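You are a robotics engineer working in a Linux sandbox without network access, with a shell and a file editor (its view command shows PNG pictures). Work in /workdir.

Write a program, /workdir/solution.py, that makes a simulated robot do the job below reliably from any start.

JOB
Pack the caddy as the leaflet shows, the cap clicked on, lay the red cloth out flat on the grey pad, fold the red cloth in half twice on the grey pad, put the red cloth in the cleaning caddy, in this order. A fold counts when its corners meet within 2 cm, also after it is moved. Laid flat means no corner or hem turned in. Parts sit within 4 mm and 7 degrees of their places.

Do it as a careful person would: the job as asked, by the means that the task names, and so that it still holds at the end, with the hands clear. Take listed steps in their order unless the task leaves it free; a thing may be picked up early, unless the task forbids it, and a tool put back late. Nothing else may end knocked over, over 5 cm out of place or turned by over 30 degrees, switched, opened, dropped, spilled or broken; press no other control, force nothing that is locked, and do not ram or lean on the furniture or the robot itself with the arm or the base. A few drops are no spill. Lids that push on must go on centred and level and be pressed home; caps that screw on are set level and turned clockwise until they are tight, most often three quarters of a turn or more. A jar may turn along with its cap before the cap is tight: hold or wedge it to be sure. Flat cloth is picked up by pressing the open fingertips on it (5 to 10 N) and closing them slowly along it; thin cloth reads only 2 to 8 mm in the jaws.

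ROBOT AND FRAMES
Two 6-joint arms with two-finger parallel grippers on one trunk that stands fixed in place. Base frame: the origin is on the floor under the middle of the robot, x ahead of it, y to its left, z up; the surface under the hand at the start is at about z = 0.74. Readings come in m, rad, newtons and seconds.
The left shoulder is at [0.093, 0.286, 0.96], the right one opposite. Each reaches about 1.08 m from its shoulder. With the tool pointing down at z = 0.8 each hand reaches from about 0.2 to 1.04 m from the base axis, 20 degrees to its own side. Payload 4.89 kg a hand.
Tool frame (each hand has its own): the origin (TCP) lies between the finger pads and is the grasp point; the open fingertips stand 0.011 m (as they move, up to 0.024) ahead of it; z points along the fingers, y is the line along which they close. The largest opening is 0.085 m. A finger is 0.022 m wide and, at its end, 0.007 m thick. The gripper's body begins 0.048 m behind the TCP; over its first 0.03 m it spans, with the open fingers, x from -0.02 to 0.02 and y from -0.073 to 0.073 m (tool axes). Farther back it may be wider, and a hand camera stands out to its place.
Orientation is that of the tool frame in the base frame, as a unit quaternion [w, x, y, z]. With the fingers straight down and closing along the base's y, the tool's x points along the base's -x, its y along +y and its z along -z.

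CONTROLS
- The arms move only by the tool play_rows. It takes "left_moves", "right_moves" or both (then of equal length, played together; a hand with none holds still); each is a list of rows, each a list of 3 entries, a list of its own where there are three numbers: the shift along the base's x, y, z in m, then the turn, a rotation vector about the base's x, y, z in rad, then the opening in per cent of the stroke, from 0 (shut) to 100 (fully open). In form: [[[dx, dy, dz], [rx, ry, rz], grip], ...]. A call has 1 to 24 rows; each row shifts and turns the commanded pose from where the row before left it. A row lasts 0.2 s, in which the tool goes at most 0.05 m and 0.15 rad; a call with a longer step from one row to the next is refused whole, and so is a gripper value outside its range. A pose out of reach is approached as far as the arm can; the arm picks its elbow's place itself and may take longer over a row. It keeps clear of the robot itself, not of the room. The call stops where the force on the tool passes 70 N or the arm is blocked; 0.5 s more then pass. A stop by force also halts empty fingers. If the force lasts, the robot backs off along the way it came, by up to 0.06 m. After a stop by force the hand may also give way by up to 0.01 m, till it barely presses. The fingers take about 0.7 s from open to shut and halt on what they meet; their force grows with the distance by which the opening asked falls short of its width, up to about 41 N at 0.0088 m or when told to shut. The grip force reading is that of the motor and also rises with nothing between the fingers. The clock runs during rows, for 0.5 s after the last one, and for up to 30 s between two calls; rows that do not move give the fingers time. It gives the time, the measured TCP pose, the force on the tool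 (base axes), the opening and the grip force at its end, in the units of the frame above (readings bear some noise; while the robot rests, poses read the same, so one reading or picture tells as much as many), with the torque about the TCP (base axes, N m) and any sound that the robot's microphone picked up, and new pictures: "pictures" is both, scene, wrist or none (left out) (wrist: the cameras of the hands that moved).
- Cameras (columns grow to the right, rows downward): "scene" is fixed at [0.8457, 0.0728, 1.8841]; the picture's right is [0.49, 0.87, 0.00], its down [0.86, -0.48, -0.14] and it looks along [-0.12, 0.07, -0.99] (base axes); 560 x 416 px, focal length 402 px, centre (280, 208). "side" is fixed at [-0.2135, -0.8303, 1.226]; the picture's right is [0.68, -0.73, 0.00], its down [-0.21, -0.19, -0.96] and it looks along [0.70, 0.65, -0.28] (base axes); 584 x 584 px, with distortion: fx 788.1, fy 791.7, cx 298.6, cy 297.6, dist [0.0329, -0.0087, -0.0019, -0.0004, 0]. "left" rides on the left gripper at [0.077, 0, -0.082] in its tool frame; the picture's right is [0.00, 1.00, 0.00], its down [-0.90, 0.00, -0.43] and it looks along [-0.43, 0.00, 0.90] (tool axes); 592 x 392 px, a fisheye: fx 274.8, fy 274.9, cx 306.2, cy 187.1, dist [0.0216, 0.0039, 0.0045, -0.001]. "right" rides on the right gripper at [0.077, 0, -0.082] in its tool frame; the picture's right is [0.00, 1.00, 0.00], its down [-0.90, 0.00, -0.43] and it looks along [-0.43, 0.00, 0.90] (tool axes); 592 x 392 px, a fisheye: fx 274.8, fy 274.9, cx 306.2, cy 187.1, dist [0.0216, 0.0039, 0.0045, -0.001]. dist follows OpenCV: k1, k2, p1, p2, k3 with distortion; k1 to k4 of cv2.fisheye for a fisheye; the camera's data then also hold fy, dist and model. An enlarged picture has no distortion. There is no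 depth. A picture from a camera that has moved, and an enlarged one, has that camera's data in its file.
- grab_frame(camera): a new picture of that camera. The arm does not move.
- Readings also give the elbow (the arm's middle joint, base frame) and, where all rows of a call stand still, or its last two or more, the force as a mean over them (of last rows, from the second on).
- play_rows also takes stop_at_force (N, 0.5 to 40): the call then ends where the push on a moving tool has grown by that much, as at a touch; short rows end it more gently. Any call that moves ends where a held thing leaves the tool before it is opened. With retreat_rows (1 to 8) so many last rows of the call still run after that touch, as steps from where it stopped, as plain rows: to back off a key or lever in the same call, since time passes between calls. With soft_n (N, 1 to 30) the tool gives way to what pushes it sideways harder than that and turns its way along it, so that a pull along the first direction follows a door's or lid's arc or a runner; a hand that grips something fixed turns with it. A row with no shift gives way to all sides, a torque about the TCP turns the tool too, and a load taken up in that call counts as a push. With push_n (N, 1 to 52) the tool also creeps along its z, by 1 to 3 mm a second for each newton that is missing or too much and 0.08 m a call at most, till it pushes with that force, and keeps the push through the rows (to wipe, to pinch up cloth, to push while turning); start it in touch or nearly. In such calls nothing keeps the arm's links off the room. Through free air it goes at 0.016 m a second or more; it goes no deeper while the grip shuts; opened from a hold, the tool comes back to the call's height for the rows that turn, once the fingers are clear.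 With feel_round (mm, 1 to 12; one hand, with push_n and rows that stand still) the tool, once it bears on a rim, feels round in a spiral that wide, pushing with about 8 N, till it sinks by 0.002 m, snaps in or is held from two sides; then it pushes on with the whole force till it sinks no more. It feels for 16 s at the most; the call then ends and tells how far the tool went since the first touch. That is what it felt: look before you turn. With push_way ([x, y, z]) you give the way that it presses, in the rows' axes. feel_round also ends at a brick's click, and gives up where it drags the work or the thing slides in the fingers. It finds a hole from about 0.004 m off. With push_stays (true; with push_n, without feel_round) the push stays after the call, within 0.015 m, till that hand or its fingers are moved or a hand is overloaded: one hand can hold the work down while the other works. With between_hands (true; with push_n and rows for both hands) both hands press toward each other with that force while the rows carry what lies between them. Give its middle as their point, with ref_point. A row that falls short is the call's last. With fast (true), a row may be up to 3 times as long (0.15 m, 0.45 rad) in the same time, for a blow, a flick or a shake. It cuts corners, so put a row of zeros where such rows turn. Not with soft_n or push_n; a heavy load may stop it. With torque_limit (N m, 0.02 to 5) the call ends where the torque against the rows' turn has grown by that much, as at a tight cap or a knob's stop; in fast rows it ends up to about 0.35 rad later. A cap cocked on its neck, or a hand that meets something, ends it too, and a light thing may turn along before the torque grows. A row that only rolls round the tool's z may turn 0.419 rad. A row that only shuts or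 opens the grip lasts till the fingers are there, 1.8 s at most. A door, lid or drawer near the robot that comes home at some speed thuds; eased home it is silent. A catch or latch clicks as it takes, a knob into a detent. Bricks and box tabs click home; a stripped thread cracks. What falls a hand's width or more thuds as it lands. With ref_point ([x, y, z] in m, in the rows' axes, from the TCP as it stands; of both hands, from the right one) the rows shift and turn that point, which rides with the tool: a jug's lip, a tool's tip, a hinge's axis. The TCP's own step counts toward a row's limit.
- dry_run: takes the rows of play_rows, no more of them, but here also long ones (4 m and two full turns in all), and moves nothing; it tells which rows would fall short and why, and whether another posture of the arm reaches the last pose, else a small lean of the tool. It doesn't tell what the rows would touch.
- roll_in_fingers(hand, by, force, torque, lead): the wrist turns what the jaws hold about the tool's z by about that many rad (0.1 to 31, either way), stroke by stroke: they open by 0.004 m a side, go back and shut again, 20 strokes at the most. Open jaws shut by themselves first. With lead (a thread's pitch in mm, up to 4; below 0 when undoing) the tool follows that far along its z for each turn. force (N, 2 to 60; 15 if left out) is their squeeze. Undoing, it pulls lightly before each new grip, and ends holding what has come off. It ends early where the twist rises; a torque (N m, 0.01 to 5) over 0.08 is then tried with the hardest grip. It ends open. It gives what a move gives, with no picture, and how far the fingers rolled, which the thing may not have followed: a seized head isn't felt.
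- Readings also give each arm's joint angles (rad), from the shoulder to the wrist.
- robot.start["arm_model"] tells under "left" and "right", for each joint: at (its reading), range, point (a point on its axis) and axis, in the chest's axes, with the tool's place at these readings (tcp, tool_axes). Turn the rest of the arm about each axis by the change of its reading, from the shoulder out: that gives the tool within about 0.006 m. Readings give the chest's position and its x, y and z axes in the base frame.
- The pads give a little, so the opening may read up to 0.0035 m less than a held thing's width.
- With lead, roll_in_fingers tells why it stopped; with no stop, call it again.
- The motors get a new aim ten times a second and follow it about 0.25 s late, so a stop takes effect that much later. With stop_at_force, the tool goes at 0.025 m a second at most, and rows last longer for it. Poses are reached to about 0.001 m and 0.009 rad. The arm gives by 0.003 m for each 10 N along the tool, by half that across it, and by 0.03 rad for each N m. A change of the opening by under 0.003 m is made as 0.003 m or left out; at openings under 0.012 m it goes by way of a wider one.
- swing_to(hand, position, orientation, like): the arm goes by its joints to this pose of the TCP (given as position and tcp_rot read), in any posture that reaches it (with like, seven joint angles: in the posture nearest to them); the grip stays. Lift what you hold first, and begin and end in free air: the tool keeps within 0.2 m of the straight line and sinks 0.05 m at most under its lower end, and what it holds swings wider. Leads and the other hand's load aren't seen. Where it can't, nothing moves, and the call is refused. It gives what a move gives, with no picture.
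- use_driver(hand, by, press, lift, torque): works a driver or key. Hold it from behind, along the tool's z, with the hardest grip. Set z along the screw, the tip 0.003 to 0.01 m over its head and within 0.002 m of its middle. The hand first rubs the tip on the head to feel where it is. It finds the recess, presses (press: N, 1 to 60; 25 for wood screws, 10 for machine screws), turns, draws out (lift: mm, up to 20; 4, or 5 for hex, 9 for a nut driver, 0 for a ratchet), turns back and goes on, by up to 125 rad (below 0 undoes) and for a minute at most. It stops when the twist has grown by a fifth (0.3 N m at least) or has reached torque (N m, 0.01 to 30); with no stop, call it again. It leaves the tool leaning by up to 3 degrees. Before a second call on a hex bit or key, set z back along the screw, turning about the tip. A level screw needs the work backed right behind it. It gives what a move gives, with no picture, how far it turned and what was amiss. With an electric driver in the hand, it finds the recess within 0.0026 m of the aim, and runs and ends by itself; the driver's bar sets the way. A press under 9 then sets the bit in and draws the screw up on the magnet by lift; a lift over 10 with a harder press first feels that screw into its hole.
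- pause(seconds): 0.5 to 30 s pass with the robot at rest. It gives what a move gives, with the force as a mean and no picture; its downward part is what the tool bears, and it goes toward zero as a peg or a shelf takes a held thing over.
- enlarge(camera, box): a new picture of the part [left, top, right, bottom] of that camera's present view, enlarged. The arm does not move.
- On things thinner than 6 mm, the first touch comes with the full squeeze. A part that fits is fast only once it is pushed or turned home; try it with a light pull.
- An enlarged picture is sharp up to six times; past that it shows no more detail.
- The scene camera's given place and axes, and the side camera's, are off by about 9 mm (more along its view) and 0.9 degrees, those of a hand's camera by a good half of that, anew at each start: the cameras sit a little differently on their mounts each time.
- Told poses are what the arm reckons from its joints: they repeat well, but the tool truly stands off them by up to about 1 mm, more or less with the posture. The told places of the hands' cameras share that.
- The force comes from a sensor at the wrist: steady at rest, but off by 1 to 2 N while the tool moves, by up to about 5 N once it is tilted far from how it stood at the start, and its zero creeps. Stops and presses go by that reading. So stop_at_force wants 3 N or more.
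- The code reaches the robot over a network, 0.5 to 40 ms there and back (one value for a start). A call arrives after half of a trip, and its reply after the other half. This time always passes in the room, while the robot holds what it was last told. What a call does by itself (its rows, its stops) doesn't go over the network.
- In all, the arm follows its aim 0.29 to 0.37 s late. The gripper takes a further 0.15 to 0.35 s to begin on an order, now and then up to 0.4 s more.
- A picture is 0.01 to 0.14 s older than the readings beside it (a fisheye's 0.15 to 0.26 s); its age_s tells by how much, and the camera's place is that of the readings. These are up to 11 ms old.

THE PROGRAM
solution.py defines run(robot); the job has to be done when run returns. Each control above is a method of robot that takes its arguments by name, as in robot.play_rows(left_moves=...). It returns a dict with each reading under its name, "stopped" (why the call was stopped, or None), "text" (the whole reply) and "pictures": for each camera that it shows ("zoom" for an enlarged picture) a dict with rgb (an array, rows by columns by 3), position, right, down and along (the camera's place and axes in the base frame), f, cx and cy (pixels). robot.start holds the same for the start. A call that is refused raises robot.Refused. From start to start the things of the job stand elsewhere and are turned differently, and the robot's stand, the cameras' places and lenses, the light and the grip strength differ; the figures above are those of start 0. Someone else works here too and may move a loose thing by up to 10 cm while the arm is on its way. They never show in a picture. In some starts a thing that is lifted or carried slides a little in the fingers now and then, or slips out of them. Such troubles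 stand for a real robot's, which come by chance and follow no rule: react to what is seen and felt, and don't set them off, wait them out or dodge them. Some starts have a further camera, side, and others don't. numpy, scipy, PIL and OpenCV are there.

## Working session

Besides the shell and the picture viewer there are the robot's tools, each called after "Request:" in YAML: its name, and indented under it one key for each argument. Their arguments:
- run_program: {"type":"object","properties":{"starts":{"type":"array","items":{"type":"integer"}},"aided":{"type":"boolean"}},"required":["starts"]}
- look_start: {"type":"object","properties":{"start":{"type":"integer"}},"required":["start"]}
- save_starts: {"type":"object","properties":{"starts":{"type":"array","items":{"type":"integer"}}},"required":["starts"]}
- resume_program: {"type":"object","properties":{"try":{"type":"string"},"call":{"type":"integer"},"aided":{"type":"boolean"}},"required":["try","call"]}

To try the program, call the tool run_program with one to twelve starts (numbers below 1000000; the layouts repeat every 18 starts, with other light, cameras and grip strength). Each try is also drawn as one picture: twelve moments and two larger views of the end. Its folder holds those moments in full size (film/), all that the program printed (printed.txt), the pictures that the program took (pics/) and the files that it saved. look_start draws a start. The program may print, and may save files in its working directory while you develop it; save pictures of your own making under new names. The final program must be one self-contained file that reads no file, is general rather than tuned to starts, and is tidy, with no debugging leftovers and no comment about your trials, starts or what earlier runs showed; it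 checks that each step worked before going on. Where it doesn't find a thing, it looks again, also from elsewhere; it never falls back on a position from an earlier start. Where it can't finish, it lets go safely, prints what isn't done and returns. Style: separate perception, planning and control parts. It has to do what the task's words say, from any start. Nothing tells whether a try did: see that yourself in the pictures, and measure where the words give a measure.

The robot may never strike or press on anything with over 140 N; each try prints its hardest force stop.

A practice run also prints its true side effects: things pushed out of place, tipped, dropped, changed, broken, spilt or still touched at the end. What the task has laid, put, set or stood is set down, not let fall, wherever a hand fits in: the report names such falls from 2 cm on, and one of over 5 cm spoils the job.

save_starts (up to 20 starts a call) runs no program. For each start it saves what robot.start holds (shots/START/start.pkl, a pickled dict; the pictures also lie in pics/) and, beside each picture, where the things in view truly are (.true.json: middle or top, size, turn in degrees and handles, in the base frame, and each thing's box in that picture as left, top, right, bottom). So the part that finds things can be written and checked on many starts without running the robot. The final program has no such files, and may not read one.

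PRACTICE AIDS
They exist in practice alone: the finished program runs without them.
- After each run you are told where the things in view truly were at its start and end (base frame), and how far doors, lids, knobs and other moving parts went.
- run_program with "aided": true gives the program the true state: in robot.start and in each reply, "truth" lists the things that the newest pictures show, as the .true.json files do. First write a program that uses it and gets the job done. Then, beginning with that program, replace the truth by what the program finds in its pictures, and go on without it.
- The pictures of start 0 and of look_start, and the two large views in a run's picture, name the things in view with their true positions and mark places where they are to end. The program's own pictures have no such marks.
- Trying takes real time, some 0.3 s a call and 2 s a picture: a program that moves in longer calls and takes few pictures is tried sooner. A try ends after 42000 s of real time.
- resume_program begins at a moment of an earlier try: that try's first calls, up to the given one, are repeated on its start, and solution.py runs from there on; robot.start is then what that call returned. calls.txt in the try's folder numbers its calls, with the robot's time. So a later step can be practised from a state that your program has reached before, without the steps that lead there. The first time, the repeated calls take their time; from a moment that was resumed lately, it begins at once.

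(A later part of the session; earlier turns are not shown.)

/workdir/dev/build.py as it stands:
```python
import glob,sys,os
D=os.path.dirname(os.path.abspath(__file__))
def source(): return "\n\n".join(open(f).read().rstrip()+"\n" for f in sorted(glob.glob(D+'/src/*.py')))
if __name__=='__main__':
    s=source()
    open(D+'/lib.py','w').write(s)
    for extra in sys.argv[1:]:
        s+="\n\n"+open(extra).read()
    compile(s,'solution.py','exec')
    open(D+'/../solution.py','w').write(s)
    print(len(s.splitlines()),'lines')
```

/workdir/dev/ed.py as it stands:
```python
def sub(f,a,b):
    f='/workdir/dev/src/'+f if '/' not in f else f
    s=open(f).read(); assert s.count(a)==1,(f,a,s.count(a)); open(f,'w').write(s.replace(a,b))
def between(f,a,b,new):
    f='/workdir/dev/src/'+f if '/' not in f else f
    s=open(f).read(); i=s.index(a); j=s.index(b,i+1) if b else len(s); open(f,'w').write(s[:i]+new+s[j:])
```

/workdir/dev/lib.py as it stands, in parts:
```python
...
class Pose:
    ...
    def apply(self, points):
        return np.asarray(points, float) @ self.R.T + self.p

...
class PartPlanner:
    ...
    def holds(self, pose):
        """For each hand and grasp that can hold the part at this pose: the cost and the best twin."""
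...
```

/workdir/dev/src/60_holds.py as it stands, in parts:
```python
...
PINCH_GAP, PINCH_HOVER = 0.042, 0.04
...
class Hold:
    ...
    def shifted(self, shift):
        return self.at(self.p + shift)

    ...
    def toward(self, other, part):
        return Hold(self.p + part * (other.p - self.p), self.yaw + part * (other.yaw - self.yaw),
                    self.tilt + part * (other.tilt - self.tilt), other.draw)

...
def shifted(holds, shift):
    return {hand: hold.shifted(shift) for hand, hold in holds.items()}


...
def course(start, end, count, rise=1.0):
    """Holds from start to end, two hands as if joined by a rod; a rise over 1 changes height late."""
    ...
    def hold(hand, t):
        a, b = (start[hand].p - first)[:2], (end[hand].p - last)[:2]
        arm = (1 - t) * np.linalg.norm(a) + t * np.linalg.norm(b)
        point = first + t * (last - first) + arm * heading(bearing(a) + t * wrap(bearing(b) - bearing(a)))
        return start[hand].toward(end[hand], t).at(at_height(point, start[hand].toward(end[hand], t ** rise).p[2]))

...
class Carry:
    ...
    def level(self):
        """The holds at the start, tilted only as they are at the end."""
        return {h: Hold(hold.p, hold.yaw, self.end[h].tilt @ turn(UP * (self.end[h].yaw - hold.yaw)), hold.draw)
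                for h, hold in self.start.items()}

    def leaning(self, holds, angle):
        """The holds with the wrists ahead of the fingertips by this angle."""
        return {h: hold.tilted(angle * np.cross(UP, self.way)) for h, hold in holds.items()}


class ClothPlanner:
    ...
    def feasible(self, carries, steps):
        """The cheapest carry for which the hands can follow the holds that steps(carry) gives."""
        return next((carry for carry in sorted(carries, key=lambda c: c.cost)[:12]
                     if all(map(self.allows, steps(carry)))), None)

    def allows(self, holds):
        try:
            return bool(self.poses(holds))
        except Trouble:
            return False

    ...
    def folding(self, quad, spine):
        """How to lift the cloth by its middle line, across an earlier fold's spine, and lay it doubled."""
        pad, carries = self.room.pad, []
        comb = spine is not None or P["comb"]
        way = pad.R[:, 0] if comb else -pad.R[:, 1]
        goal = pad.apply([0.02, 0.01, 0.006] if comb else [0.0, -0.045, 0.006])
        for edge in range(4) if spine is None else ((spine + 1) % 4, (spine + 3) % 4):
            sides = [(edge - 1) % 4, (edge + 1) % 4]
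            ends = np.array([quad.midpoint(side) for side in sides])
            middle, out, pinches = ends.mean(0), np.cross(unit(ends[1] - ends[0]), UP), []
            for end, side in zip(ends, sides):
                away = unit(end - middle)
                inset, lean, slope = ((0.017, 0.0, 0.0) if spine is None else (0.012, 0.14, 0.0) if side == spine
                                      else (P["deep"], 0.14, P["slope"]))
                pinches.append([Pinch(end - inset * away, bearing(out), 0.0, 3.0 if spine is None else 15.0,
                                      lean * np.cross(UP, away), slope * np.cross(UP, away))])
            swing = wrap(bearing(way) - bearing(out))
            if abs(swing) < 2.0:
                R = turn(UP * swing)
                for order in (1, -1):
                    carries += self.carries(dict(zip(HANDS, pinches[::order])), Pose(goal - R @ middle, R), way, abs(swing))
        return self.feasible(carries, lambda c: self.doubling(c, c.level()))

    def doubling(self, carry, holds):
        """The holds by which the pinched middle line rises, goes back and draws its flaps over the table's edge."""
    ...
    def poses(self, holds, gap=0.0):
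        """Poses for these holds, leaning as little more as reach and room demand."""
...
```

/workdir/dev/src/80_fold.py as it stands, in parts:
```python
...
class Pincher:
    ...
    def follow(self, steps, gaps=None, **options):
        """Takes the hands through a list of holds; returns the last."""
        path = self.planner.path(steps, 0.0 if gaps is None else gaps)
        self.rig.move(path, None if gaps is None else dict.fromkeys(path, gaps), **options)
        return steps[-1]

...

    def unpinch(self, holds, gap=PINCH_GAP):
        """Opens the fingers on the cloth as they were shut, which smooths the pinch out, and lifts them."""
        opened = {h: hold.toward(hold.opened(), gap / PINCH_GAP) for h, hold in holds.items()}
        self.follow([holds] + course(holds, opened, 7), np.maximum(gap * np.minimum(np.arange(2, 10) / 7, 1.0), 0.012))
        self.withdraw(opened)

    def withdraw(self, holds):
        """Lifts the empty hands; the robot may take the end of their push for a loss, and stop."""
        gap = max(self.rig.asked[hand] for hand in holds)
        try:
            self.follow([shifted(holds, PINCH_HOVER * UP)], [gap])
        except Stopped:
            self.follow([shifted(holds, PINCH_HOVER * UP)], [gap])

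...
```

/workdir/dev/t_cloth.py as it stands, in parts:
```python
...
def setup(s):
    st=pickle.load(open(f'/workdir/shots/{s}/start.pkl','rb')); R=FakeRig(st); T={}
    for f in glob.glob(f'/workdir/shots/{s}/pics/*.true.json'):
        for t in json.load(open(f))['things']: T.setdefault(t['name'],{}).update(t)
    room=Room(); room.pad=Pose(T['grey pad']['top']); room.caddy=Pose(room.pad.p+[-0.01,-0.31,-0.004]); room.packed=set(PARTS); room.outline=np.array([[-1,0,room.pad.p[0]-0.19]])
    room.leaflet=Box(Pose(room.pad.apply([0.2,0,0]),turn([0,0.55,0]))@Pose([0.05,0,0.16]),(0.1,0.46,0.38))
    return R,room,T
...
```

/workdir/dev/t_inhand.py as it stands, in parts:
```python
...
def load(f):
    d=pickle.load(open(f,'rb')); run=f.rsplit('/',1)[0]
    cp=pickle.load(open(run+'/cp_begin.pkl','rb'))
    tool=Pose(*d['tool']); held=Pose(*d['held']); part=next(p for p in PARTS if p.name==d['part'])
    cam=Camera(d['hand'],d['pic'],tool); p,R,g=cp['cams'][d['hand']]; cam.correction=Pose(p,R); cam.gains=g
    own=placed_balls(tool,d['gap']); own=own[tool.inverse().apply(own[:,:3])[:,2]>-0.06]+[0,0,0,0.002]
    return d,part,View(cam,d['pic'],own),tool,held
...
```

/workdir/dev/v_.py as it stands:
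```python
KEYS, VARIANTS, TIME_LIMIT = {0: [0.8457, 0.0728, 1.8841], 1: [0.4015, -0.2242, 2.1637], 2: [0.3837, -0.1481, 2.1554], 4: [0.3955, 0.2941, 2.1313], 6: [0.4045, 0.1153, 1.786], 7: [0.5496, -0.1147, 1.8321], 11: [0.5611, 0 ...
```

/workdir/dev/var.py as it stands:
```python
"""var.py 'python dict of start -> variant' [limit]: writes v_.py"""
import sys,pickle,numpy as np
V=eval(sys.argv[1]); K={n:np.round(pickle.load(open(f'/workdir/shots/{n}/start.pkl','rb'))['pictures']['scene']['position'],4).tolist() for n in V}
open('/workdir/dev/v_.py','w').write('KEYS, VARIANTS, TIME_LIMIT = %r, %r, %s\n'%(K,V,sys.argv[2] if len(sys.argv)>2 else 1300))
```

```bash
cd /workdir/dev; cat > /tmp/p1.py <<'E'
from ed import *
sub('src/60_holds.py','''goal = pad.apply([0.02, 0.01, 0.006] if comb else [0.0, -0.045, 0.006])''','''goal = pad.apply([np.clip(0.8 - pad.p[0], -0.012, 0.02), 0.012, 0.006] if comb else [0.0, -0.045, 0.006])''')
sub('src/60_holds.py','''        return self.feasible(carries, lambda c: self.doubling(c, c.level()))''','''        return self.feasible(carries, lambda c: self.doubling(c, c.level())
                             + [shifted(c.leaning(c.end, 0.5), 0.05 * way)])''')
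E
cat ed.py; PYTHONPATH=. python3 /tmp/p1.py; python3 build.py dbg.py v_.py; time python3 fake.py 0 5 11 1 4 7 2 3 8 9
```

```text
def sub(f,a,b):
    f='/workdir/dev/src/'+f if '/' not in f else f
    s=open(f).read(); assert s.count(a)==1,(f,a,s.count(a)); open(f,'w').write(s.replace(a,b))
def between(f,a,b,new):
    f='/workdir/dev/src/'+f if '/' not in f else f
    s=open(f).read(); i=s.index(a); j=s.index(b,i+1) if b else len(s); open(f,'w').write(s[:i]+new+s[j:])
3030 lines
0 ['f1/1 40', 'f1/0 47', 'f2 turn 48', 'f2 straight 45', 'stowx 30', 'stowy 29']
5 f1/0 TROUBLE the hands cannot reach the cloth's middle line [('fold', 'raise Trouble("the hands cannot reach the cloth\'s ')]
5 ['f1/1 40', 'f1/0 0', 'f2 turn 48', 'f2 straight 45', 'stowx 30', 'stowy 29']
11 ['f1/1 40', 'f1/0 41', 'f2 turn 48', 'f2 straight 45', 'stowx 30', 'stowy 29']
1 ['f1/1 40', 'f1/0 42', 'f2 turn 48', 'f2 straight 45', 'stowx 29', 'stowy 28']
4 ['f1/1 40', 'f1/0 47', 'f2 turn 48', 'f2 straight 45', 'stowx 30', 'stowy 29']
7 ['f1/1 40', 'f1/0 47', 'f2 turn 48', 'f2 straight 45', 'stowx 30', 'stowy 29']
2 ['f1/1 39', 'f1/0 42', 'f2 turn 48', 'f2 straight 45', 'stowx 30', 'stowy 29']
3 ['f1/1 39', 'f1/0 42', 'f2 turn 48', 'f2 straight 45', 'stowx 30', 'stowy 29']
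8 ['f1/1 39', 'f1/0 42', 'f2 turn 48', 'f2 straight 45', 'stowx 30', 'stowy 29']
9 ['f1/1 39', 'f1/0 42', 'f2 turn 48', 'f2 straight 45', 'stowx 30', 'stowy 29']
real	0m45.590s
user	0m45.281s
sys	0m0.321s
```

```bash
cd /workdir/dev; time SPREAD=1 python3 fake.py 0 5 4
```

```text
0 t0/sheet03[2, 1, 1] TROUBLE the hands have no room to carry the cloth [('<genexpr>', 'out.append(tr(fn[8:]+str([len(x.places) for x in g'), ('open_out', 'self.lay_out(grab, carry, self.stretch(carry, hold'), ('lay_out', 'self.unpinch(self.carry(course(low, end, 2)))')]
0 [0, 't0/sheet01[2, 2, 1, 1] 51', 't0/sheet03[2, 1, 1] 48', 0, 't4/sheet01[2, 1, 1] 44', 0, 't4/sheet03[2, 2, 1, 1] 50', 0, 't4/sheet05[2, 2, 1, 1] 50', 0, 't4/sheet08[2, 2, 1, 1] 44', 0, 't0/sheet05[2, 2, 1, 1] 43', 0, 't8/sheet01[2, 2, 1, 1] 52', 0, 't8/sheet03[2, 2, 2, 1, 1] 62', 'slide0 25', 'slide1 25', 'slide2 22', 'slide3 25', 'f1/1 40', 'f1/0 47', 'f2 turn 48', 'f2 straight 45', 'stowx 30', 'stowy 29']
5 t0/sheet03[2, 1, 1] TROUBLE the hands have no room to carry the cloth [('<genexpr>', 'out.append(tr(fn[8:]+str([len(x.places) for x in g'), ('open_out', 'self.lay_out(grab, carry, self.stretch(carry, hold'), ('lay_out', 'self.unpinch(self.carry(course(low, end, 2)))')]
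5 f1/0 TROUBLE the hands cannot reach the cloth's middle line [('fold', 'raise Trouble("the hands cannot reach the cloth\'s ')]
5 [0, 't0/sheet01[2, 2, 1, 1] 50', 't0/sheet03[2, 1, 1] 50', 0, 't4/sheet01[2, 1, 1] 45', 0, 't4/sheet03[2, 2, 1, 1] 50', 0, 't4/sheet05[2, 2, 1, 1] 50', 0, 't4/sheet08[2, 2, 1, 1] 44', 0, 't0/sheet05[2, 2, 1, 1] 43', 0, 't8/sheet01[2, 2, 1, 1] 54', 0, 't8/sheet03[2, 2, 2, 1, 1] 65', 'slide0 25', 'slide1 26', 'slide2 23', 'slide3 26', 'f1/1 40', 'f1/0 0', 'f2 turn 48', 'f2 straight 45', 'stowx 30', 'stowy 29']
4 t0/sheet03[2, 1, 1] TROUBLE the hands have no room to carry the cloth [('<genexpr>', 'out.append(tr(fn[8:]+str([len(x.places) for x in g'), ('open_out', 'self.lay_out(grab, carry, self.stretch(carry, hold'), ('lay_out', 'self.unpinch(self.carry(course(low, end, 2)))')]
4 [0, 't0/sheet01[2, 2, 1, 1] 51', 't0/sheet03[2, 1, 1] 48', 0, 't4/sheet01[2, 1, 1] 44', 0, 't4/sheet03[2, 2, 1, 1] 50', 0, 't4/sheet05[2, 2, 1, 1] 50', 0, 't4/sheet08[2, 2, 1, 1] 44', 0, 't0/sheet05[2, 2, 1, 1] 43', 0, 't8/sheet01[2, 2, 1, 1] 52', 0, 't8/sheet03[2, 2, 2, 1, 1] 62', 'slide0 25', 'slide1 25', 'slide2 22', 'slide3 25', 'f1/1 40', 'f1/0 47', 'f2 turn 48', 'f2 straight 45', 'stowx 30', 'stowy 29']
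real	1m2.295s
user	1m2.002s
sys	0m0.240s
```

```bash
cd /workdir/dev; SPREAD=1 python3 fake.py 0 >/dev/null; grep -n "PLAN\|HUNG\|extent" /tmp/fk/log.txt | head -8; awk '/PLAN/{n++} n==2' /tmp/fk/log.txt | cut -c1-220 | head -40
```

```text
2:  PLAN cost 5.0 way [-1. -0. -0.]  l [0.775 0.275 0.742] yaw 4.43 lean 0.36 draw 6 -> [0.631 0.097 0.746] swing -0.01 lean 0.36 r [0.764 0.231 0.742] yaw -5.00 lean 0.45 draw 6 -> [0.619 0.053 0.746] swing -0.01 lean 0.45
18:  extent False
24:  PLAN cost 2.4 way [-1. -0. -0.]  l [0.723 0.159 0.746] yaw 0.26 lean 0.00 draw -20 -> [0.655 0.109 0.746] swing 0.01 lean 0.00 r [ 0.72  -0.02   0.746] yaw 2.86 lean 0.00 draw -20 -> [ 0.655 -0.069  0.746] swing 0.01 lean 0.00
40:  extent False
49:  PLAN cost 2.4 way [-1. -0. -0.] FLIP l [0.788 0.337 0.743] yaw -0.80 lean 0.00 draw -18 -> [0.639 0.097 0.746] swing 0.24 lean 0.00 r [0.769 0.172 0.743] yaw 1.78 lean 0.09 draw -9 -> [ 0.659 -0.068  0.746] swing 0.24 lean 0.00
64:  extent False
70:  PLAN cost 0.9 way [-1. -0. -0.]  l [0.733 0.141 0.747] yaw 4.44 lean 0.27 draw -0 -> [0.625 0.114 0.746] swing 0.29 lean 0.27 r [0.715 0.066 0.747] yaw 1.44 lean 0.27 draw -3 -> [0.628 0.037 0.746] swing 0.29 lean 0.27
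86:  extent False
  PLAN cost 2.4 way [-1. -0. -0.]  l [0.723 0.159 0.746] yaw 0.26 lean 0.00 draw -20 -> [0.655 0.109 0.746] swing 0.01 lean 0.00 r [ 0.72  -0.02   0.746] yaw 2.86 lean 0.00 draw -20 -> [ 0.655 -0.069  0.746] swing 0.01 l
    t56.1 13  l [0.7181 0.1784 0.8077] gap 42.0 gf 0 F [0 0 0]  
    t61.4 27  r [ 0.6854 -0.0903  0.8346] gap 42.0 gf 0 F [0 0 0]  
    t62.5 27  r [ 0.7148 -0.039   0.8077] gap 42.0 gf 0 F [0 0 0]  
    t63.8 4 {'stop_at_force': 5.0} l [0.7181 0.1784 0.7737] gap 42.0 gf 0 F [0 0 0]  
    t65.5 6 {'push_n': 7.0} l [0.7181 0.1784 0.7737] gap 42.0 gf 0 F [0. 0. 7.]  
  press left F 7.0 off -0 z 0.7521
    t66.8 4 {'stop_at_force': 5.0} r [ 0.7148 -0.039   0.7737] gap 42.0 gf 0 F [0 0 0]  
    t68.5 6 {'push_n': 7.0} r [ 0.7148 -0.039   0.7737] gap 42.0 gf 0 F [0. 0. 7.]  
  press right F 7.0 off -0 z 0.7521
    t71.6 13  l [0.7232 0.1588 0.7753] gap 4.0 gf 0 F [0 0 0] r [ 0.7204 -0.0196  0.7753] gap 4.0 gf 0 F [0 0 0]  
    t72.9 4  l [0.7232 0.1588 0.7933] gap 4.0 gf 0 F [0 0 0] r [ 0.7204 -0.0196  0.7933] gap 4.0 gf 0 F [0 0 0]  
  PINCHED ['l gap 4.0 gf 0', 'r gap 4.0 gf 0']
    t77.6 21  l [0.9554 0.111  1.1066] gap 4.0 gf 0 F [0 0 0] r [ 0.9541 -0.0717  1.1064] gap 4.0 gf 0 F [0 0 0]  
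    t82.9 49 {'stop_at_force': 3.0} l [0.9565 0.1684 1.1068] gap 4.0 gf 0 F [0 0 0] r [ 0.9558 -0.1289  1.1067] gap 4.0 gf 0 F [0 0 0] STOP as much as was asked 
    t88.2 24  l [0.6555 0.1651 0.782 ] gap 4.0 gf 0 F [0 0 0] r [ 0.6553 -0.1251  0.782 ] gap 4.0 gf 0 F [0 0 0]  
  extent False
    t89.1 2  l [0.6555 0.1651 0.77  ] gap 4.0 gf 0 F [0 0 0] r [ 0.6553 -0.1251  0.77  ] gap 4.0 gf 0 F [0 0 0]  
    t89.8 1  l [0.6555 0.1651 0.77  ] gap 30.0 gf 0 F [0 0 0]  
    t90.7 2  l [0.6555 0.1651 0.82  ] gap 30.0 gf 0 F [0 0 0]  
    t93.6 12  l [0.45 0.5  1.05] gap 30.0 gf 0 F [0 0 0]  
    t94.3 1  r [ 0.6553 -0.1251  0.77  ] gap 30.0 gf 0 F [0 0 0]  
    t95.2 2  r [ 0.6553 -0.1251  0.82  ] gap 30.0 gf 0 F [0 0 0]  
    t100.5 26  r [ 0.4658 -0.4712  1.0323] gap 30.0 gf 0 F [0 0 0]  
    t101.4 26  r [ 0.45 -0.5   1.05] gap 30.0 gf 0 F [0 0 0]  
```

```bash
cd /workdir/dev; cat > /tmp/p2.py <<'E'
from ed import *
between('80_fold.py','    def unpinch(self','    def withdraw(self','''    def unpinch(self, holds, widest=PINCH_GAP):
        """Opens the fingers on the cloth as they were shut, which smooths the pinch out, and lifts them."""
        for gap in np.arange(widest, 0.013, -0.008):
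            opened = {h: hold.toward(hold.opened(), gap / PINCH_GAP) for h, hold in holds.items()}
            if self.planner.allows(opened, gap):
                break
        self.follow([holds] + course(holds, opened, 7), np.maximum(gap * np.minimum(np.arange(2, 10) / 7, 1.0), 0.012))
        self.withdraw(opened)

''')
sub('60_holds.py','''    def allows(self, holds):
        try:
            return bool(self.poses(holds))''','''    def allows(self, holds, gap=0.0):
        try:
            return bool(self.poses(holds, gap))''')
E
PYTHONPATH=. python3 /tmp/p2.py; python3 build.py dbg.py v_.py; SPREAD=1 python3 fake.py 0 5; python3 - <<'E'
import pickle,json,glob
for n in range(18):
    f=glob.glob(f'/workdir/shots/{n}/pics/*scene*.true.json') or glob.glob(f'/workdir/shots/{n}/*scene*.true.json')
    T=json.load(open(f[0])); T=T if isinstance(T,list) else T.get('things',T)
    p=[t for t in T if 'pad' in t['name']][0]
    st=pickle.load(open(f'/workdir/shots/{n}/start.pkl','rb'))
    print(n,p.get('centre'),'side' in st['pictures'])
E
```

```text
3033 lines
0 [0, 't0/sheet01[2, 2, 1, 1] 51', 0, 't0/sheet03[2, 1, 1] 48', 0, 't4/sheet01[2, 1, 1] 44', 0, 't4/sheet03[2, 2, 1, 1] 50', 0, 't4/sheet05[2, 2, 1, 1] 50', 0, 't4/sheet08[2, 2, 1, 1] 44', 0, 't0/sheet05[2, 2, 1, 1] 43', 0, 't8/sheet01[2, 2, 1, 1] 52', 0, 't8/sheet03[2, 2, 2, 1, 1] 62', 'slide0 25', 'slide1 25', 'slide2 22', 'slide3 25', 'f1/1 40', 'f1/0 47', 'f2 turn 48', 'f2 straight 45', 'stowx 30', 'stowy 29']
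5 f1/0 TROUBLE the hands cannot reach the cloth's middle line [('fold', 'raise Trouble("the hands cannot reach the cloth\'s ')]
5 [0, 't0/sheet01[2, 2, 1, 1] 50', 0, 't0/sheet03[2, 1, 1] 49', 0, 't4/sheet01[2, 1, 1] 45', 0, 't4/sheet03[2, 2, 1, 1] 50', 0, 't4/sheet05[2, 2, 1, 1] 50', 0, 't4/sheet08[2, 2, 1, 1] 44', 0, 't0/sheet05[2, 2, 1, 1] 43', 0, 't8/sheet01[2, 2, 1, 1] 54', 0, 't8/sheet03[2, 2, 2, 1, 1] 65', 'slide0 25', 'slide1 26', 'slide2 23', 'slide3 26', 'f1/1 40', 'f1/0 0', 'f2 turn 48', 'f2 straight 45', 'stowx 30', 'stowy 29']
0 None True
1 None True
2 None True
3 None True
4 None True
5 None True
6 None True
7 None True
8 None True
9 None True
10 None True
11 None True
12 None True
13 None True
14 None True
15 None True
16 None True
17 None True
```

```bash
cd /workdir/dev; python3 - <<'E'
import t_cloth
print({n:tuple(t_cloth.setup(n)[1].pad.p[:2].round(3)) for n in range(18)})
E
python3 var.py '{0:dict(rel2=(0.045,-0.003),stow="x",ends=0), 1:dict(rel2=(0.04,0.012),stow="y",ends=1), 2:dict(rel2=(0.02,0.035),stow="x",ends=1), 3:dict(rel2=(0.045,-0.003),stow="y",ends=0,comb=0), 5:dict(rel2=(0.04,0.012),stow="x",ends=1,rel1=(0.04,0.012)), 6:dict(rel2=(0.02,0.035),stow="y",ends=0,rel1=(0.04,0.012)), 8:dict(rel2=(0.045,-0.003),stow="x",ends=1,deep=0.032), 9:dict(rel2=(0.04,0.012),stow="x",ends=0,comb=0), 10:dict(rel2=(0.02,0.035),stow="x",ends=0,rel1=(0.02,0.035),tip=0.01), 12:dict(rel2=(0.045,-0.003),stow="y",ends=1,tip=0.01), 13:dict(rel2=(0.04,0.012),stow="x",ends=0,deep=0.032), 17:dict(rel2=(0.04,0.012),stow="y",ends=1,rel1=(0.02,0.035))}' 5000; python3 build.py dbg.py v_.py; python3 fake.py 3 9
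```

```text
{0: (np.float64(0.78), np.float64(0.015)), 1: (np.float64(0.78), np.float64(-0.135)), 2: (np.float64(0.78), np.float64(-0.035)), 3: (np.float64(0.78), np.float64(-0.035)), 4: (np.float64(0.78), np.float64(0.015)), 5: (np.float64(0.83), np.float64(-0.085)), 6: (np.float64(0.83), np.float64(-0.085)), 7: (np.float64(0.78), np.float64(0.015)), 8: (np.float64(0.78), np.float64(-0.035)), 9: (np.float64(0.78), np.float64(-0.035)), 10: (np.float64(0.78), np.float64(0.015)), 11: (np.float64(0.78), np.float64(0.065)), 12: (np.float64(0.78), np.float64(-0.035)), 13: (np.float64(0.78), np.float64(-0.035)), 14: (np.float64(0.78), np.float64(0.065)), 15: (np.float64(0.78), np.float64(-0.135)), 16: (np.float64(0.78), np.float64(-0.035)), 17: (np.float64(0.83), np.float64(-0.035))}
3033 lines
3 ['f1/1 39', 'f1/0 42', 'f2 turn 48', 'f2 straight 45', 'stowx 30', 'stowy 29']
9 ['f1/1 39', 'f1/0 42', 'f2 turn 48', 'f2 straight 45', 'stowx 30', 'stowy 29']
```

Request:
run_program:
  starts: [0,1,2,3,5,6,8,9,10,12,13,17]
  aided: true

```text
start 0: the program ran to its end; ended at 920 s after 434 calls; force stops 0; side effects: cd cloth is still touched; picture: runs/031_start0/film.png
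truly, at the start (base frame, m): mister bottle middle [0.941, 0.324, 0.803], turned 94.0 degrees; felt eraser middle [1.09, 0.382, 0.782], turned -89.0 degrees; dusting brush middle [0.65, 0.346, 0.748], turned 19.0 degrees; mister cap middle [0.953, 0.391, 0.756], turned -151.0 degrees; red cloth middle [0.791, 0.266, 0.763], its own corners [[0.757, 0.362, 0.745], [0.829, 0.303, 0.746], [0.745, 0.141, 0.745], [0.738, 0.3, 0.745]], 21% lying open; grey pad top [0.78, 0.015, 0.744], turned -90.0 degrees; cleaning caddy top [0.739, -0.295, 0.746], turned -90.0 degrees; cleaning caddy middle [0.77, -0.295, 0.761], turned -90.0 degrees
truly, at the end (base frame, m): mister bottle middle [0.874, -0.227, 0.811], turned 122.0 degrees; felt eraser middle [0.876, -0.299, 0.79], turned 90.0 degrees; dusting brush middle [0.875, -0.366, 0.816], turned 90.0 degrees; mister cap middle [0.874, -0.227, 0.864], turned -139.0 degrees; red cloth middle [0.791, 0.015, 0.746], its own corners [[0.645, -0.133, 0.745], [0.905, -0.125, 0.753], [0.915, 0.163, 0.745], [0.65, 0.162, 0.745]], 91% lying open; grey pad top [0.78, 0.015, 0.744], turned -90.0 degrees; cleaning caddy top [0.739, -0.295, 0.746], turned -90.0 degrees; cleaning caddy middle [0.77, -0.295, 0.761], turned -90.0 degrees; caddy leaflet middle [1.156, 0.076, 0.873], turned -94.0 degrees
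Not done: lay the cloth flat, fold it once, fold it again, put it in the caddy.

start 1: the program ran to its end; ended at 896 s after 466 calls; force stops 0; side effects: none; picture: runs/031_start1/film.png
truly, at the start (base frame, m): mister bottle middle [0.873, 0.126, 0.803], turned -28.0 degrees; felt eraser middle [0.895, 0.226, 0.782], turned 117.0 degrees; dusting brush middle [0.643, 0.143, 0.748], turned -9.0 degrees; mister cap middle [1.01, 0.216, 0.756], turned -95.0 degrees; red cloth middle [0.766, 0.156, 0.76], its own corners [[0.742, 0.245, 0.741], [0.815, 0.197, 0.743], [0.712, 0.036, 0.746], [0.723, 0.21, 0.745]], 25% lying open; grey pad top [0.78, -0.135, 0.744], turned -90.0 degrees; cleaning caddy top [0.739, -0.445, 0.746], turned -90.0 degrees; cleaning caddy middle [0.77, -0.445, 0.761], turned -90.0 degrees
truly, at the end (base frame, m): mister bottle middle [0.875, -0.376, 0.811], turned 10.0 degrees; felt eraser middle [0.875, -0.447, 0.79], turned 90.0 degrees; dusting brush middle [0.876, -0.518, 0.816], turned 90.0 degrees; mister cap middle [0.875, -0.376, 0.864], turned 104.0 degrees; red cloth middle [0.737, -0.416, 0.75], its own corners [[0.798, -0.344, 0.764], [0.801, -0.341, 0.752], [0.812, -0.358, 0.752], [0.788, -0.343, 0.769]], 26% lying open; grey pad top [0.78, -0.135, 0.744], turned -90.0 degrees; cleaning caddy top [0.738, -0.445, 0.746], turned -90.0 degrees
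The job is done.

start 2: the program ran to its end; ended at 793 s after 387 calls; force stops 0; side effects: none; picture: runs/031_start2/film.png
truly, at the start (base frame, m): mister bottle middle [0.909, 0.217, 0.803], turned 104.0 degrees; felt eraser middle [0.918, 0.321, 0.782], turned 35.0 degrees; dusting brush middle [0.65, 0.216, 0.748], turned 7.0 degrees; mister cap middle [0.862, 0.388, 0.756], turned -33.0 degrees; red cloth middle [0.778, 0.311, 0.758], its own corners [[0.756, 0.39, 0.741], [0.832, 0.36, 0.742], [0.735, 0.175, 0.741], [0.736, 0.346, 0.753]], 23% lying open; grey pad top [0.78, -0.035, 0.744], turned -90.0 degrees; cleaning caddy top [0.739, -0.345, 0.746], turned -90.0 degrees
truly, at the end (base frame, m): mister bottle middle [0.876, -0.279, 0.811], turned 153.0 degrees; felt eraser middle [0.874, -0.35, 0.79], turned -90.0 degrees; dusting brush middle [0.875, -0.419, 0.816], turned 90.0 degrees; mister cap middle [0.876, -0.279, 0.864], turned 25.0 degrees; red cloth middle [0.776, -0.033, 0.746], its own corners [[0.915, -0.171, 0.763], [0.921, 0.107, 0.756], [0.632, 0.12, 0.747], [0.625, -0.171, 0.745]], 99% lying open; grey pad top [0.78, -0.035, 0.744], turned -90.0 degrees; cleaning caddy top [0.738, -0.346, 0.746], turned -90.0 degrees; cleaning caddy middle [0.769, -0.347, 0.761], turned -90.0 degrees; caddy leaflet middle [1.07, -0.105, 0.873], turned -86.0 degrees
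Not done: lay the cloth flat, fold it once, fold it again, put it in the caddy.

start 3: the program ran to its end; ended at 812 s after 417 calls; force stops 0; side effects: cd cloth is still touched; picture: runs/031_start3/film.png
truly, at the start (base frame, m): mister bottle middle [0.936, 0.342, 0.803], turned -80.0 degrees; felt eraser middle [0.865, 0.233, 0.782], turned -20.0 degrees; dusting brush middle [0.635, 0.234, 0.748], turned 0.0 degrees; mister cap middle [0.938, 0.273, 0.756], turned 91.0 degrees; red cloth middle [0.752, 0.245, 0.761], its own corners [[0.73, 0.343, 0.741], [0.803, 0.286, 0.745], [0.703, 0.123, 0.745], [0.709, 0.281, 0.741]], 24% lying open; grey pad top [0.78, -0.035, 0.744], turned -90.0 degrees; cleaning caddy top [0.739, -0.345, 0.746], turned -90.0 degrees
truly, at the end (base frame, m): mister bottle middle [0.876, -0.276, 0.811], turned 121.0 degrees; felt eraser middle [0.876, -0.347, 0.79], turned -90.0 degrees; dusting brush middle [0.876, -0.416, 0.816], turned 90.0 degrees; mister cap middle [0.876, -0.276, 0.864], turned 116.0 degrees; red cloth middle [0.768, 0.154, 0.757], its own corners [[0.723, 0.235, 0.745], [0.823, 0.069, 0.77], [0.757, 0.013, 0.748], [0.843, 0.105, 0.751]], 27% lying open; grey pad top [0.78, -0.035, 0.744], turned -90.0 degrees; cleaning caddy top [0.739, -0.345, 0.746], turned -90.0 degrees; caddy leaflet middle [1.129, 0.042, 0.873], turned -77.0 degrees; cleaning caddy middle [0.77, -0.345, 0.761], turned -90.0 degrees
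Starting afresh with the cloth, as the fingers did not catch the cloth.
Not done: lay the cloth flat, fold it once, fold it again, put it in the caddy.

start 5: the program ran to its end; ended at 695 s after 386 calls; force stops 0; side effects: cd cloth on the floor; picture: runs/031_start5/film.png
truly, at the start (base frame, m): mister bottle middle [0.967, 0.272, 0.803], turned -65.0 degrees; felt eraser middle [0.939, 0.184, 0.782], turned 85.0 degrees; dusting brush middle [0.707, 0.253, 0.748], turned -3.0 degrees; mister cap middle [0.895, 0.136, 0.756], turned 79.0 degrees; red cloth middle [0.798, 0.196, 0.758], its own corners [[0.782, 0.296, 0.741], [0.85, 0.235, 0.748], [0.751, 0.074, 0.745], [0.76, 0.241, 0.743]], 24% lying open; grey pad top [0.83, -0.085, 0.744], turned -90.0 degrees; cleaning caddy top [0.789, -0.395, 0.746], turned -90.0 degrees; cleaning caddy middle [0.82, -0.395, 0.761], turned -90.0 degrees
truly, at the end (base frame, m): mister bottle middle [0.926, -0.328, 0.811], turned 153.0 degrees; felt eraser middle [0.926, -0.398, 0.79], turned -90.0 degrees; dusting brush middle [0.925, -0.467, 0.816], turned 90.0 degrees; mister cap middle [0.926, -0.328, 0.864], turned 109.0 degrees; red cloth middle [0.644, -0.059, 0.012], its own corners [[0.584, 0.06, 0.001], [0.658, -0.204, 0.001], [0.598, -0.176, 0.004], [0.714, 0.056, 0.003]], 28% lying open; grey pad top [0.83, -0.085, 0.744], turned -90.0 degrees; cleaning caddy top [0.789, -0.395, 0.746], turned -90.0 degrees
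Starting afresh with the cloth, as the cloth is not to be seen.
Starting afresh with the cloth, as the cloth is not to be seen.
Starting afresh with the cloth, as the cloth is not to be seen.
Starting afresh with the cloth, as the cloth is not to be seen.
Giving up, as the cloth does not come out right.
Not done: lay the cloth flat, fold it once, fold it again, put it in the caddy.

start 6: the program ran to its end; ended at 914 s after 450 calls; force stops 0; side effects: none; picture: runs/031_start6/film.png
truly, at the start (base frame, m): mister bottle middle [0.945, 0.193, 0.803], turned -67.0 degrees; felt eraser middle [0.959, 0.279, 0.782], turned -77.0 degrees; dusting brush middle [0.708, 0.223, 0.748], turned 1.0 degrees; mister cap middle [0.919, 0.388, 0.756], turned 164.0 degrees; red cloth middle [0.85, 0.258, 0.76], its own corners [[0.792, 0.339, 0.741], [0.877, 0.307, 0.749], [0.859, 0.12, 0.741], [0.786, 0.29, 0.745]], 26% lying open; grey pad top [0.83, -0.085, 0.744], turned -90.0 degrees; cleaning caddy top [0.789, -0.395, 0.746], turned -90.0 degrees; cleaning caddy middle [0.82, -0.395, 0.761], turned -90.0 degrees
truly, at the end (base frame, m): mister bottle middle [0.926, -0.327, 0.811], turned 33.0 degrees; felt eraser middle [0.926, -0.397, 0.79], turned 90.0 degrees; dusting brush middle [0.925, -0.467, 0.816], turned 90.0 degrees; mister cap middle [0.926, -0.327, 0.864], turned 133.0 degrees; red cloth middle [0.827, -0.085, 0.746], its own corners [[0.974, -0.231, 0.751], [0.975, 0.061, 0.745], [0.681, 0.062, 0.748], [0.684, -0.23, 0.748]], 99% lying open; grey pad top [0.83, -0.085, 0.744], turned -90.0 degrees; cleaning caddy top [0.789, -0.395, 0.746], turned -90.0 degrees
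Not done: lay the cloth flat, fold it once, fold it again, put it in the caddy.

start 8: the program ran to its end; ended at 950 s after 480 calls; force stops 0; side effects: cd cloth is still touched; picture: runs/031_start8/film.png
truly, at the start (base frame, m): mister bottle middle [0.982, 0.238, 0.803], turned -127.0 degrees; felt eraser middle [0.891, 0.192, 0.782], turned -32.0 degrees; dusting brush middle [0.643, 0.287, 0.748], turned 11.0 degrees; mister cap middle [0.912, 0.309, 0.756], turned -84.0 degrees; red cloth middle [0.76, 0.238, 0.76], its own corners [[0.737, 0.321, 0.741], [0.808, 0.281, 0.748], [0.702, 0.123, 0.745], [0.725, 0.29, 0.743]], 25% lying open; grey pad top [0.78, -0.035, 0.744], turned -90.0 degrees; cleaning caddy top [0.739, -0.345, 0.746], turned -90.0 degrees
truly, at the end (base frame, m): mister bottle middle [0.876, -0.276, 0.811], turned 55.0 degrees; felt eraser middle [0.876, -0.347, 0.79], turned 90.0 degrees; dusting brush middle [0.875, -0.417, 0.816], turned 91.0 degrees; mister cap middle [0.876, -0.276, 0.864], turned -55.0 degrees; red cloth middle [0.937, 0.047, 1.038], its own corners [[0.895, 0.136, 0.945], [0.929, -0.026, 1.029], [0.939, -0.047, 1.071], [0.925, -0.007, 1.057]], 13% lying open; grey pad top [0.78, -0.035, 0.744], turned -90.0 degrees; cleaning caddy top [0.738, -0.345, 0.746], turned -90.0 degrees; caddy leaflet middle [1.134, -0.001, 0.873], turned -90.0 degrees
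Starting afresh with the cloth, as the fingers did not catch the cloth.
Not done: lay the cloth flat, fold it once, fold it again, put it in the caddy.

start 9: the program ran to its end; ended at 836 s after 418 calls; force stops 0; side effects: cd cloth is still touched; picture: runs/031_start9/film.png
truly, at the start (base frame, m): mister bottle middle [0.864, 0.343, 0.803], turned -60.0 degrees; felt eraser middle [0.842, 0.197, 0.782], turned 113.0 degrees; dusting brush middle [0.662, 0.276, 0.748], turned -7.0 degrees; mister cap middle [1.002, 0.327, 0.756], turned -127.0 degrees; red cloth middle [0.768, 0.305, 0.764], its own corners [[0.742, 0.409, 0.749], [0.796, 0.337, 0.746], [0.712, 0.2, 0.741], [0.725, 0.36, 0.756]], 24% lying open; grey pad top [0.78, -0.035, 0.744], turned -90.0 degrees; cleaning caddy top [0.739, -0.345, 0.746], turned -90.0 degrees; cleaning caddy middle [0.77, -0.345, 0.761], turned -90.0 degrees
truly, at the end (base frame, m): mister bottle middle [0.872, -0.279, 0.811], turned 175.0 degrees; felt eraser middle [0.87, -0.348, 0.79], turned 90.0 degrees; dusting brush middle [0.872, -0.418, 0.816], turned 90.0 degrees; mister cap middle [0.872, -0.279, 0.864], turned -122.0 degrees; red cloth middle [0.73, 0.025, 0.75], its own corners [[0.691, 0.14, 0.757], [0.645, -0.11, 0.748], [0.848, -0.116, 0.754], [0.855, 0.165, 0.746]], 74% lying open; grey pad top [0.78, -0.035, 0.744], turned -90.0 degrees; cleaning caddy top [0.734, -0.347, 0.746], turned -90.0 degrees; cleaning caddy middle [0.766, -0.346, 0.761], turned -90.0 degrees
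Starting afresh with the cloth, as the cloth does not lie inside the tray.
Not done: lay the cloth flat, fold it once, fold it again, put it in the caddy.

start 10: the program ran to its end; ended at 822 s after 406 calls; force stops 0; side effects: none; picture: runs/031_start10/film.png
truly, at the start (base frame, m): mister bottle middle [0.904, 0.381, 0.803], turned -39.0 degrees; felt eraser middle [1.005, 0.337, 0.782], turned 83.0 degrees; dusting brush middle [0.634, 0.266, 0.748], turned 2.0 degrees; mister cap middle [0.741, 0.447, 0.756], turned -2.0 degrees; red cloth middle [0.806, 0.258, 0.763], its own corners [[0.811, 0.343, 0.742], [0.863, 0.288, 0.743], [0.719, 0.168, 0.745], [0.787, 0.323, 0.743]], 24% lying open; grey pad top [0.78, 0.015, 0.744], turned -90.0 degrees; cleaning caddy top [0.739, -0.295, 0.746], turned -90.0 degrees; cleaning caddy middle [0.77, -0.295, 0.761], turned -90.0 degrees
truly, at the end (base frame, m): mister bottle middle [0.876, -0.226, 0.811], turned -11.0 degrees; felt eraser middle [0.875, -0.298, 0.79], turned -90.0 degrees; dusting brush middle [0.875, -0.366, 0.816], turned 90.0 degrees; mister cap middle [0.876, -0.226, 0.864], turned 65.0 degrees; red cloth middle [0.614, 0.036, 0.753], its own corners [[0.64, -0.085, 0.745], [0.623, 0.009, 0.772], [0.598, 0.061, 0.774], [0.612, -0.012, 0.747]], 22% lying open; grey pad top [0.78, 0.015, 0.744], turned -90.0 degrees; cleaning caddy top [0.738, -0.295, 0.746], turned -90.0 degrees; cleaning caddy middle [0.77, -0.295, 0.761], turned -90.0 degrees
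Starting afresh with the cloth, as the fingers did not catch both layers.
Not done: lay the cloth flat, fold it once, fold it again, put it in the caddy.

start 12: the program ran to its end; ended at 826 s after 414 calls; force stops 0; side effects: cd cloth is still touched; picture: runs/031_start12/film.png
truly, at the start (base frame, m): mister bottle middle [0.935, 0.408, 0.803], turned 85.0 degrees; felt eraser middle [0.944, 0.192, 0.782], turned -40.0 degrees; dusting brush middle [0.67, 0.219, 0.748], turned -2.0 degrees; mister cap middle [0.855, 0.239, 0.756], turned 142.0 degrees; red cloth middle [0.763, 0.275, 0.763], its own corners [[0.725, 0.362, 0.741], [0.812, 0.322, 0.746], [0.712, 0.166, 0.741], [0.714, 0.314, 0.741]], 21% lying open; grey pad top [0.78, -0.035, 0.744], turned -90.0 degrees; cleaning caddy top [0.739, -0.345, 0.746], turned -90.0 degrees
truly, at the end (base frame, m): mister bottle middle [0.877, -0.277, 0.811], turned -69.0 degrees; felt eraser middle [0.876, -0.348, 0.79], turned -90.0 degrees; dusting brush middle [0.876, -0.417, 0.816], turned 90.0 degrees; mister cap middle [0.877, -0.277, 0.864], turned -168.0 degrees; red cloth middle [0.796, -0.014, 0.749], its own corners [[0.728, -0.081, 0.745], [0.727, -0.079, 0.748], [0.726, -0.082, 0.756], [0.735, -0.085, 0.756]], 22% lying open; grey pad top [0.78, -0.035, 0.744], turned -90.0 degrees; cleaning caddy top [0.74, -0.345, 0.746], turned -90.0 degrees; caddy leaflet middle [1.145, -0.018, 0.873], turned -92.0 degrees; cleaning caddy middle [0.771, -0.345, 0.761], turned -90.0 degrees
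Not done: put it in the caddy.

start 13: the program ran to its end; ended at 824 s after 400 calls; force stops 0; side effects: none; picture: runs/031_start13/film.png
truly, at the start (base frame, m): mister bottle middle [0.846, 0.19, 0.803], turned -123.0 degrees; felt eraser middle [0.95, 0.264, 0.782], turned 72.0 degrees; dusting brush middle [0.652, 0.276, 0.748], turned 16.0 degrees; mister cap middle [0.962, 0.385, 0.756], turned 24.0 degrees; red cloth middle [0.777, 0.235, 0.761], its own corners [[0.769, 0.342, 0.743], [0.82, 0.262, 0.749], [0.714, 0.131, 0.745], [0.745, 0.286, 0.745]], 23% lying open; grey pad top [0.78, -0.035, 0.744], turned -90.0 degrees; cleaning caddy top [0.739, -0.345, 0.746], turned -90.0 degrees; cleaning caddy middle [0.77, -0.345, 0.761], turned -90.0 degrees
truly, at the end (base frame, m): mister bottle middle [0.877, -0.276, 0.811], turned -25.0 degrees; felt eraser middle [0.876, -0.349, 0.79], turned -90.0 degrees; dusting brush middle [0.876, -0.417, 0.816], turned 90.0 degrees; mister cap middle [0.877, -0.276, 0.864], turned 40.0 degrees; red cloth middle [0.68, -0.021, 0.756], its own corners [[0.633, -0.04, 0.745], [0.694, -0.092, 0.745], [0.722, -0.152, 0.757], [0.764, 0.095, 0.745]], 34% lying open; grey pad top [0.78, -0.035, 0.744], turned -90.0 degrees; cleaning caddy top [0.739, -0.345, 0.746], turned -90.0 degrees
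Not done: lay the cloth flat, fold it once, fold it again, put it in the caddy.

start 17: the program ran to its end; ended at 875 s after 434 calls; force stops 0; side effects: cd cloth is still touched; picture: runs/031_start17/film.png
truly, at the start (base frame, m): mister bottle middle [0.934, 0.249, 0.803], turned 88.0 degrees; felt eraser middle [0.935, 0.324, 0.782], turned 151.0 degrees; dusting brush middle [0.71, 0.229, 0.748], turned -12.0 degrees; mister cap middle [1.045, 0.284, 0.756], turned 84.0 degrees; red cloth middle [0.838, 0.253, 0.76], its own corners [[0.816, 0.359, 0.744], [0.872, 0.284, 0.748], [0.784, 0.141, 0.745], [0.799, 0.302, 0.755]], 22% lying open; grey pad top [0.83, -0.035, 0.744], turned -90.0 degrees; cleaning caddy top [0.789, -0.345, 0.746], turned -90.0 degrees; cleaning caddy middle [0.82, -0.345, 0.761], turned -90.0 degrees
truly, at the end (base frame, m): mister bottle middle [0.925, -0.277, 0.811], turned -59.0 degrees; felt eraser middle [0.926, -0.348, 0.79], turned -90.0 degrees; dusting brush middle [0.925, -0.416, 0.816], turned 90.0 degrees; mister cap middle [0.925, -0.277, 0.864], turned -45.0 degrees; red cloth middle [0.847, -0.039, 0.747], its own corners [[0.945, 0.103, 0.756], [0.699, 0.099, 0.745], [0.713, -0.194, 0.745], [0.944, -0.146, 0.761]], 86% lying open; grey pad top [0.83, -0.035, 0.744], turned -90.0 degrees; cleaning caddy top [0.789, -0.345, 0.746], turned -90.0 degrees; caddy leaflet middle [1.106, 0.008, 0.873], turned -91.0 degrees; cleaning caddy middle [0.82, -0.345, 0.761], turned -90.0 degrees
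Not done: lay the cloth flat, fold it once, fold it again, put it in the caddy.
```

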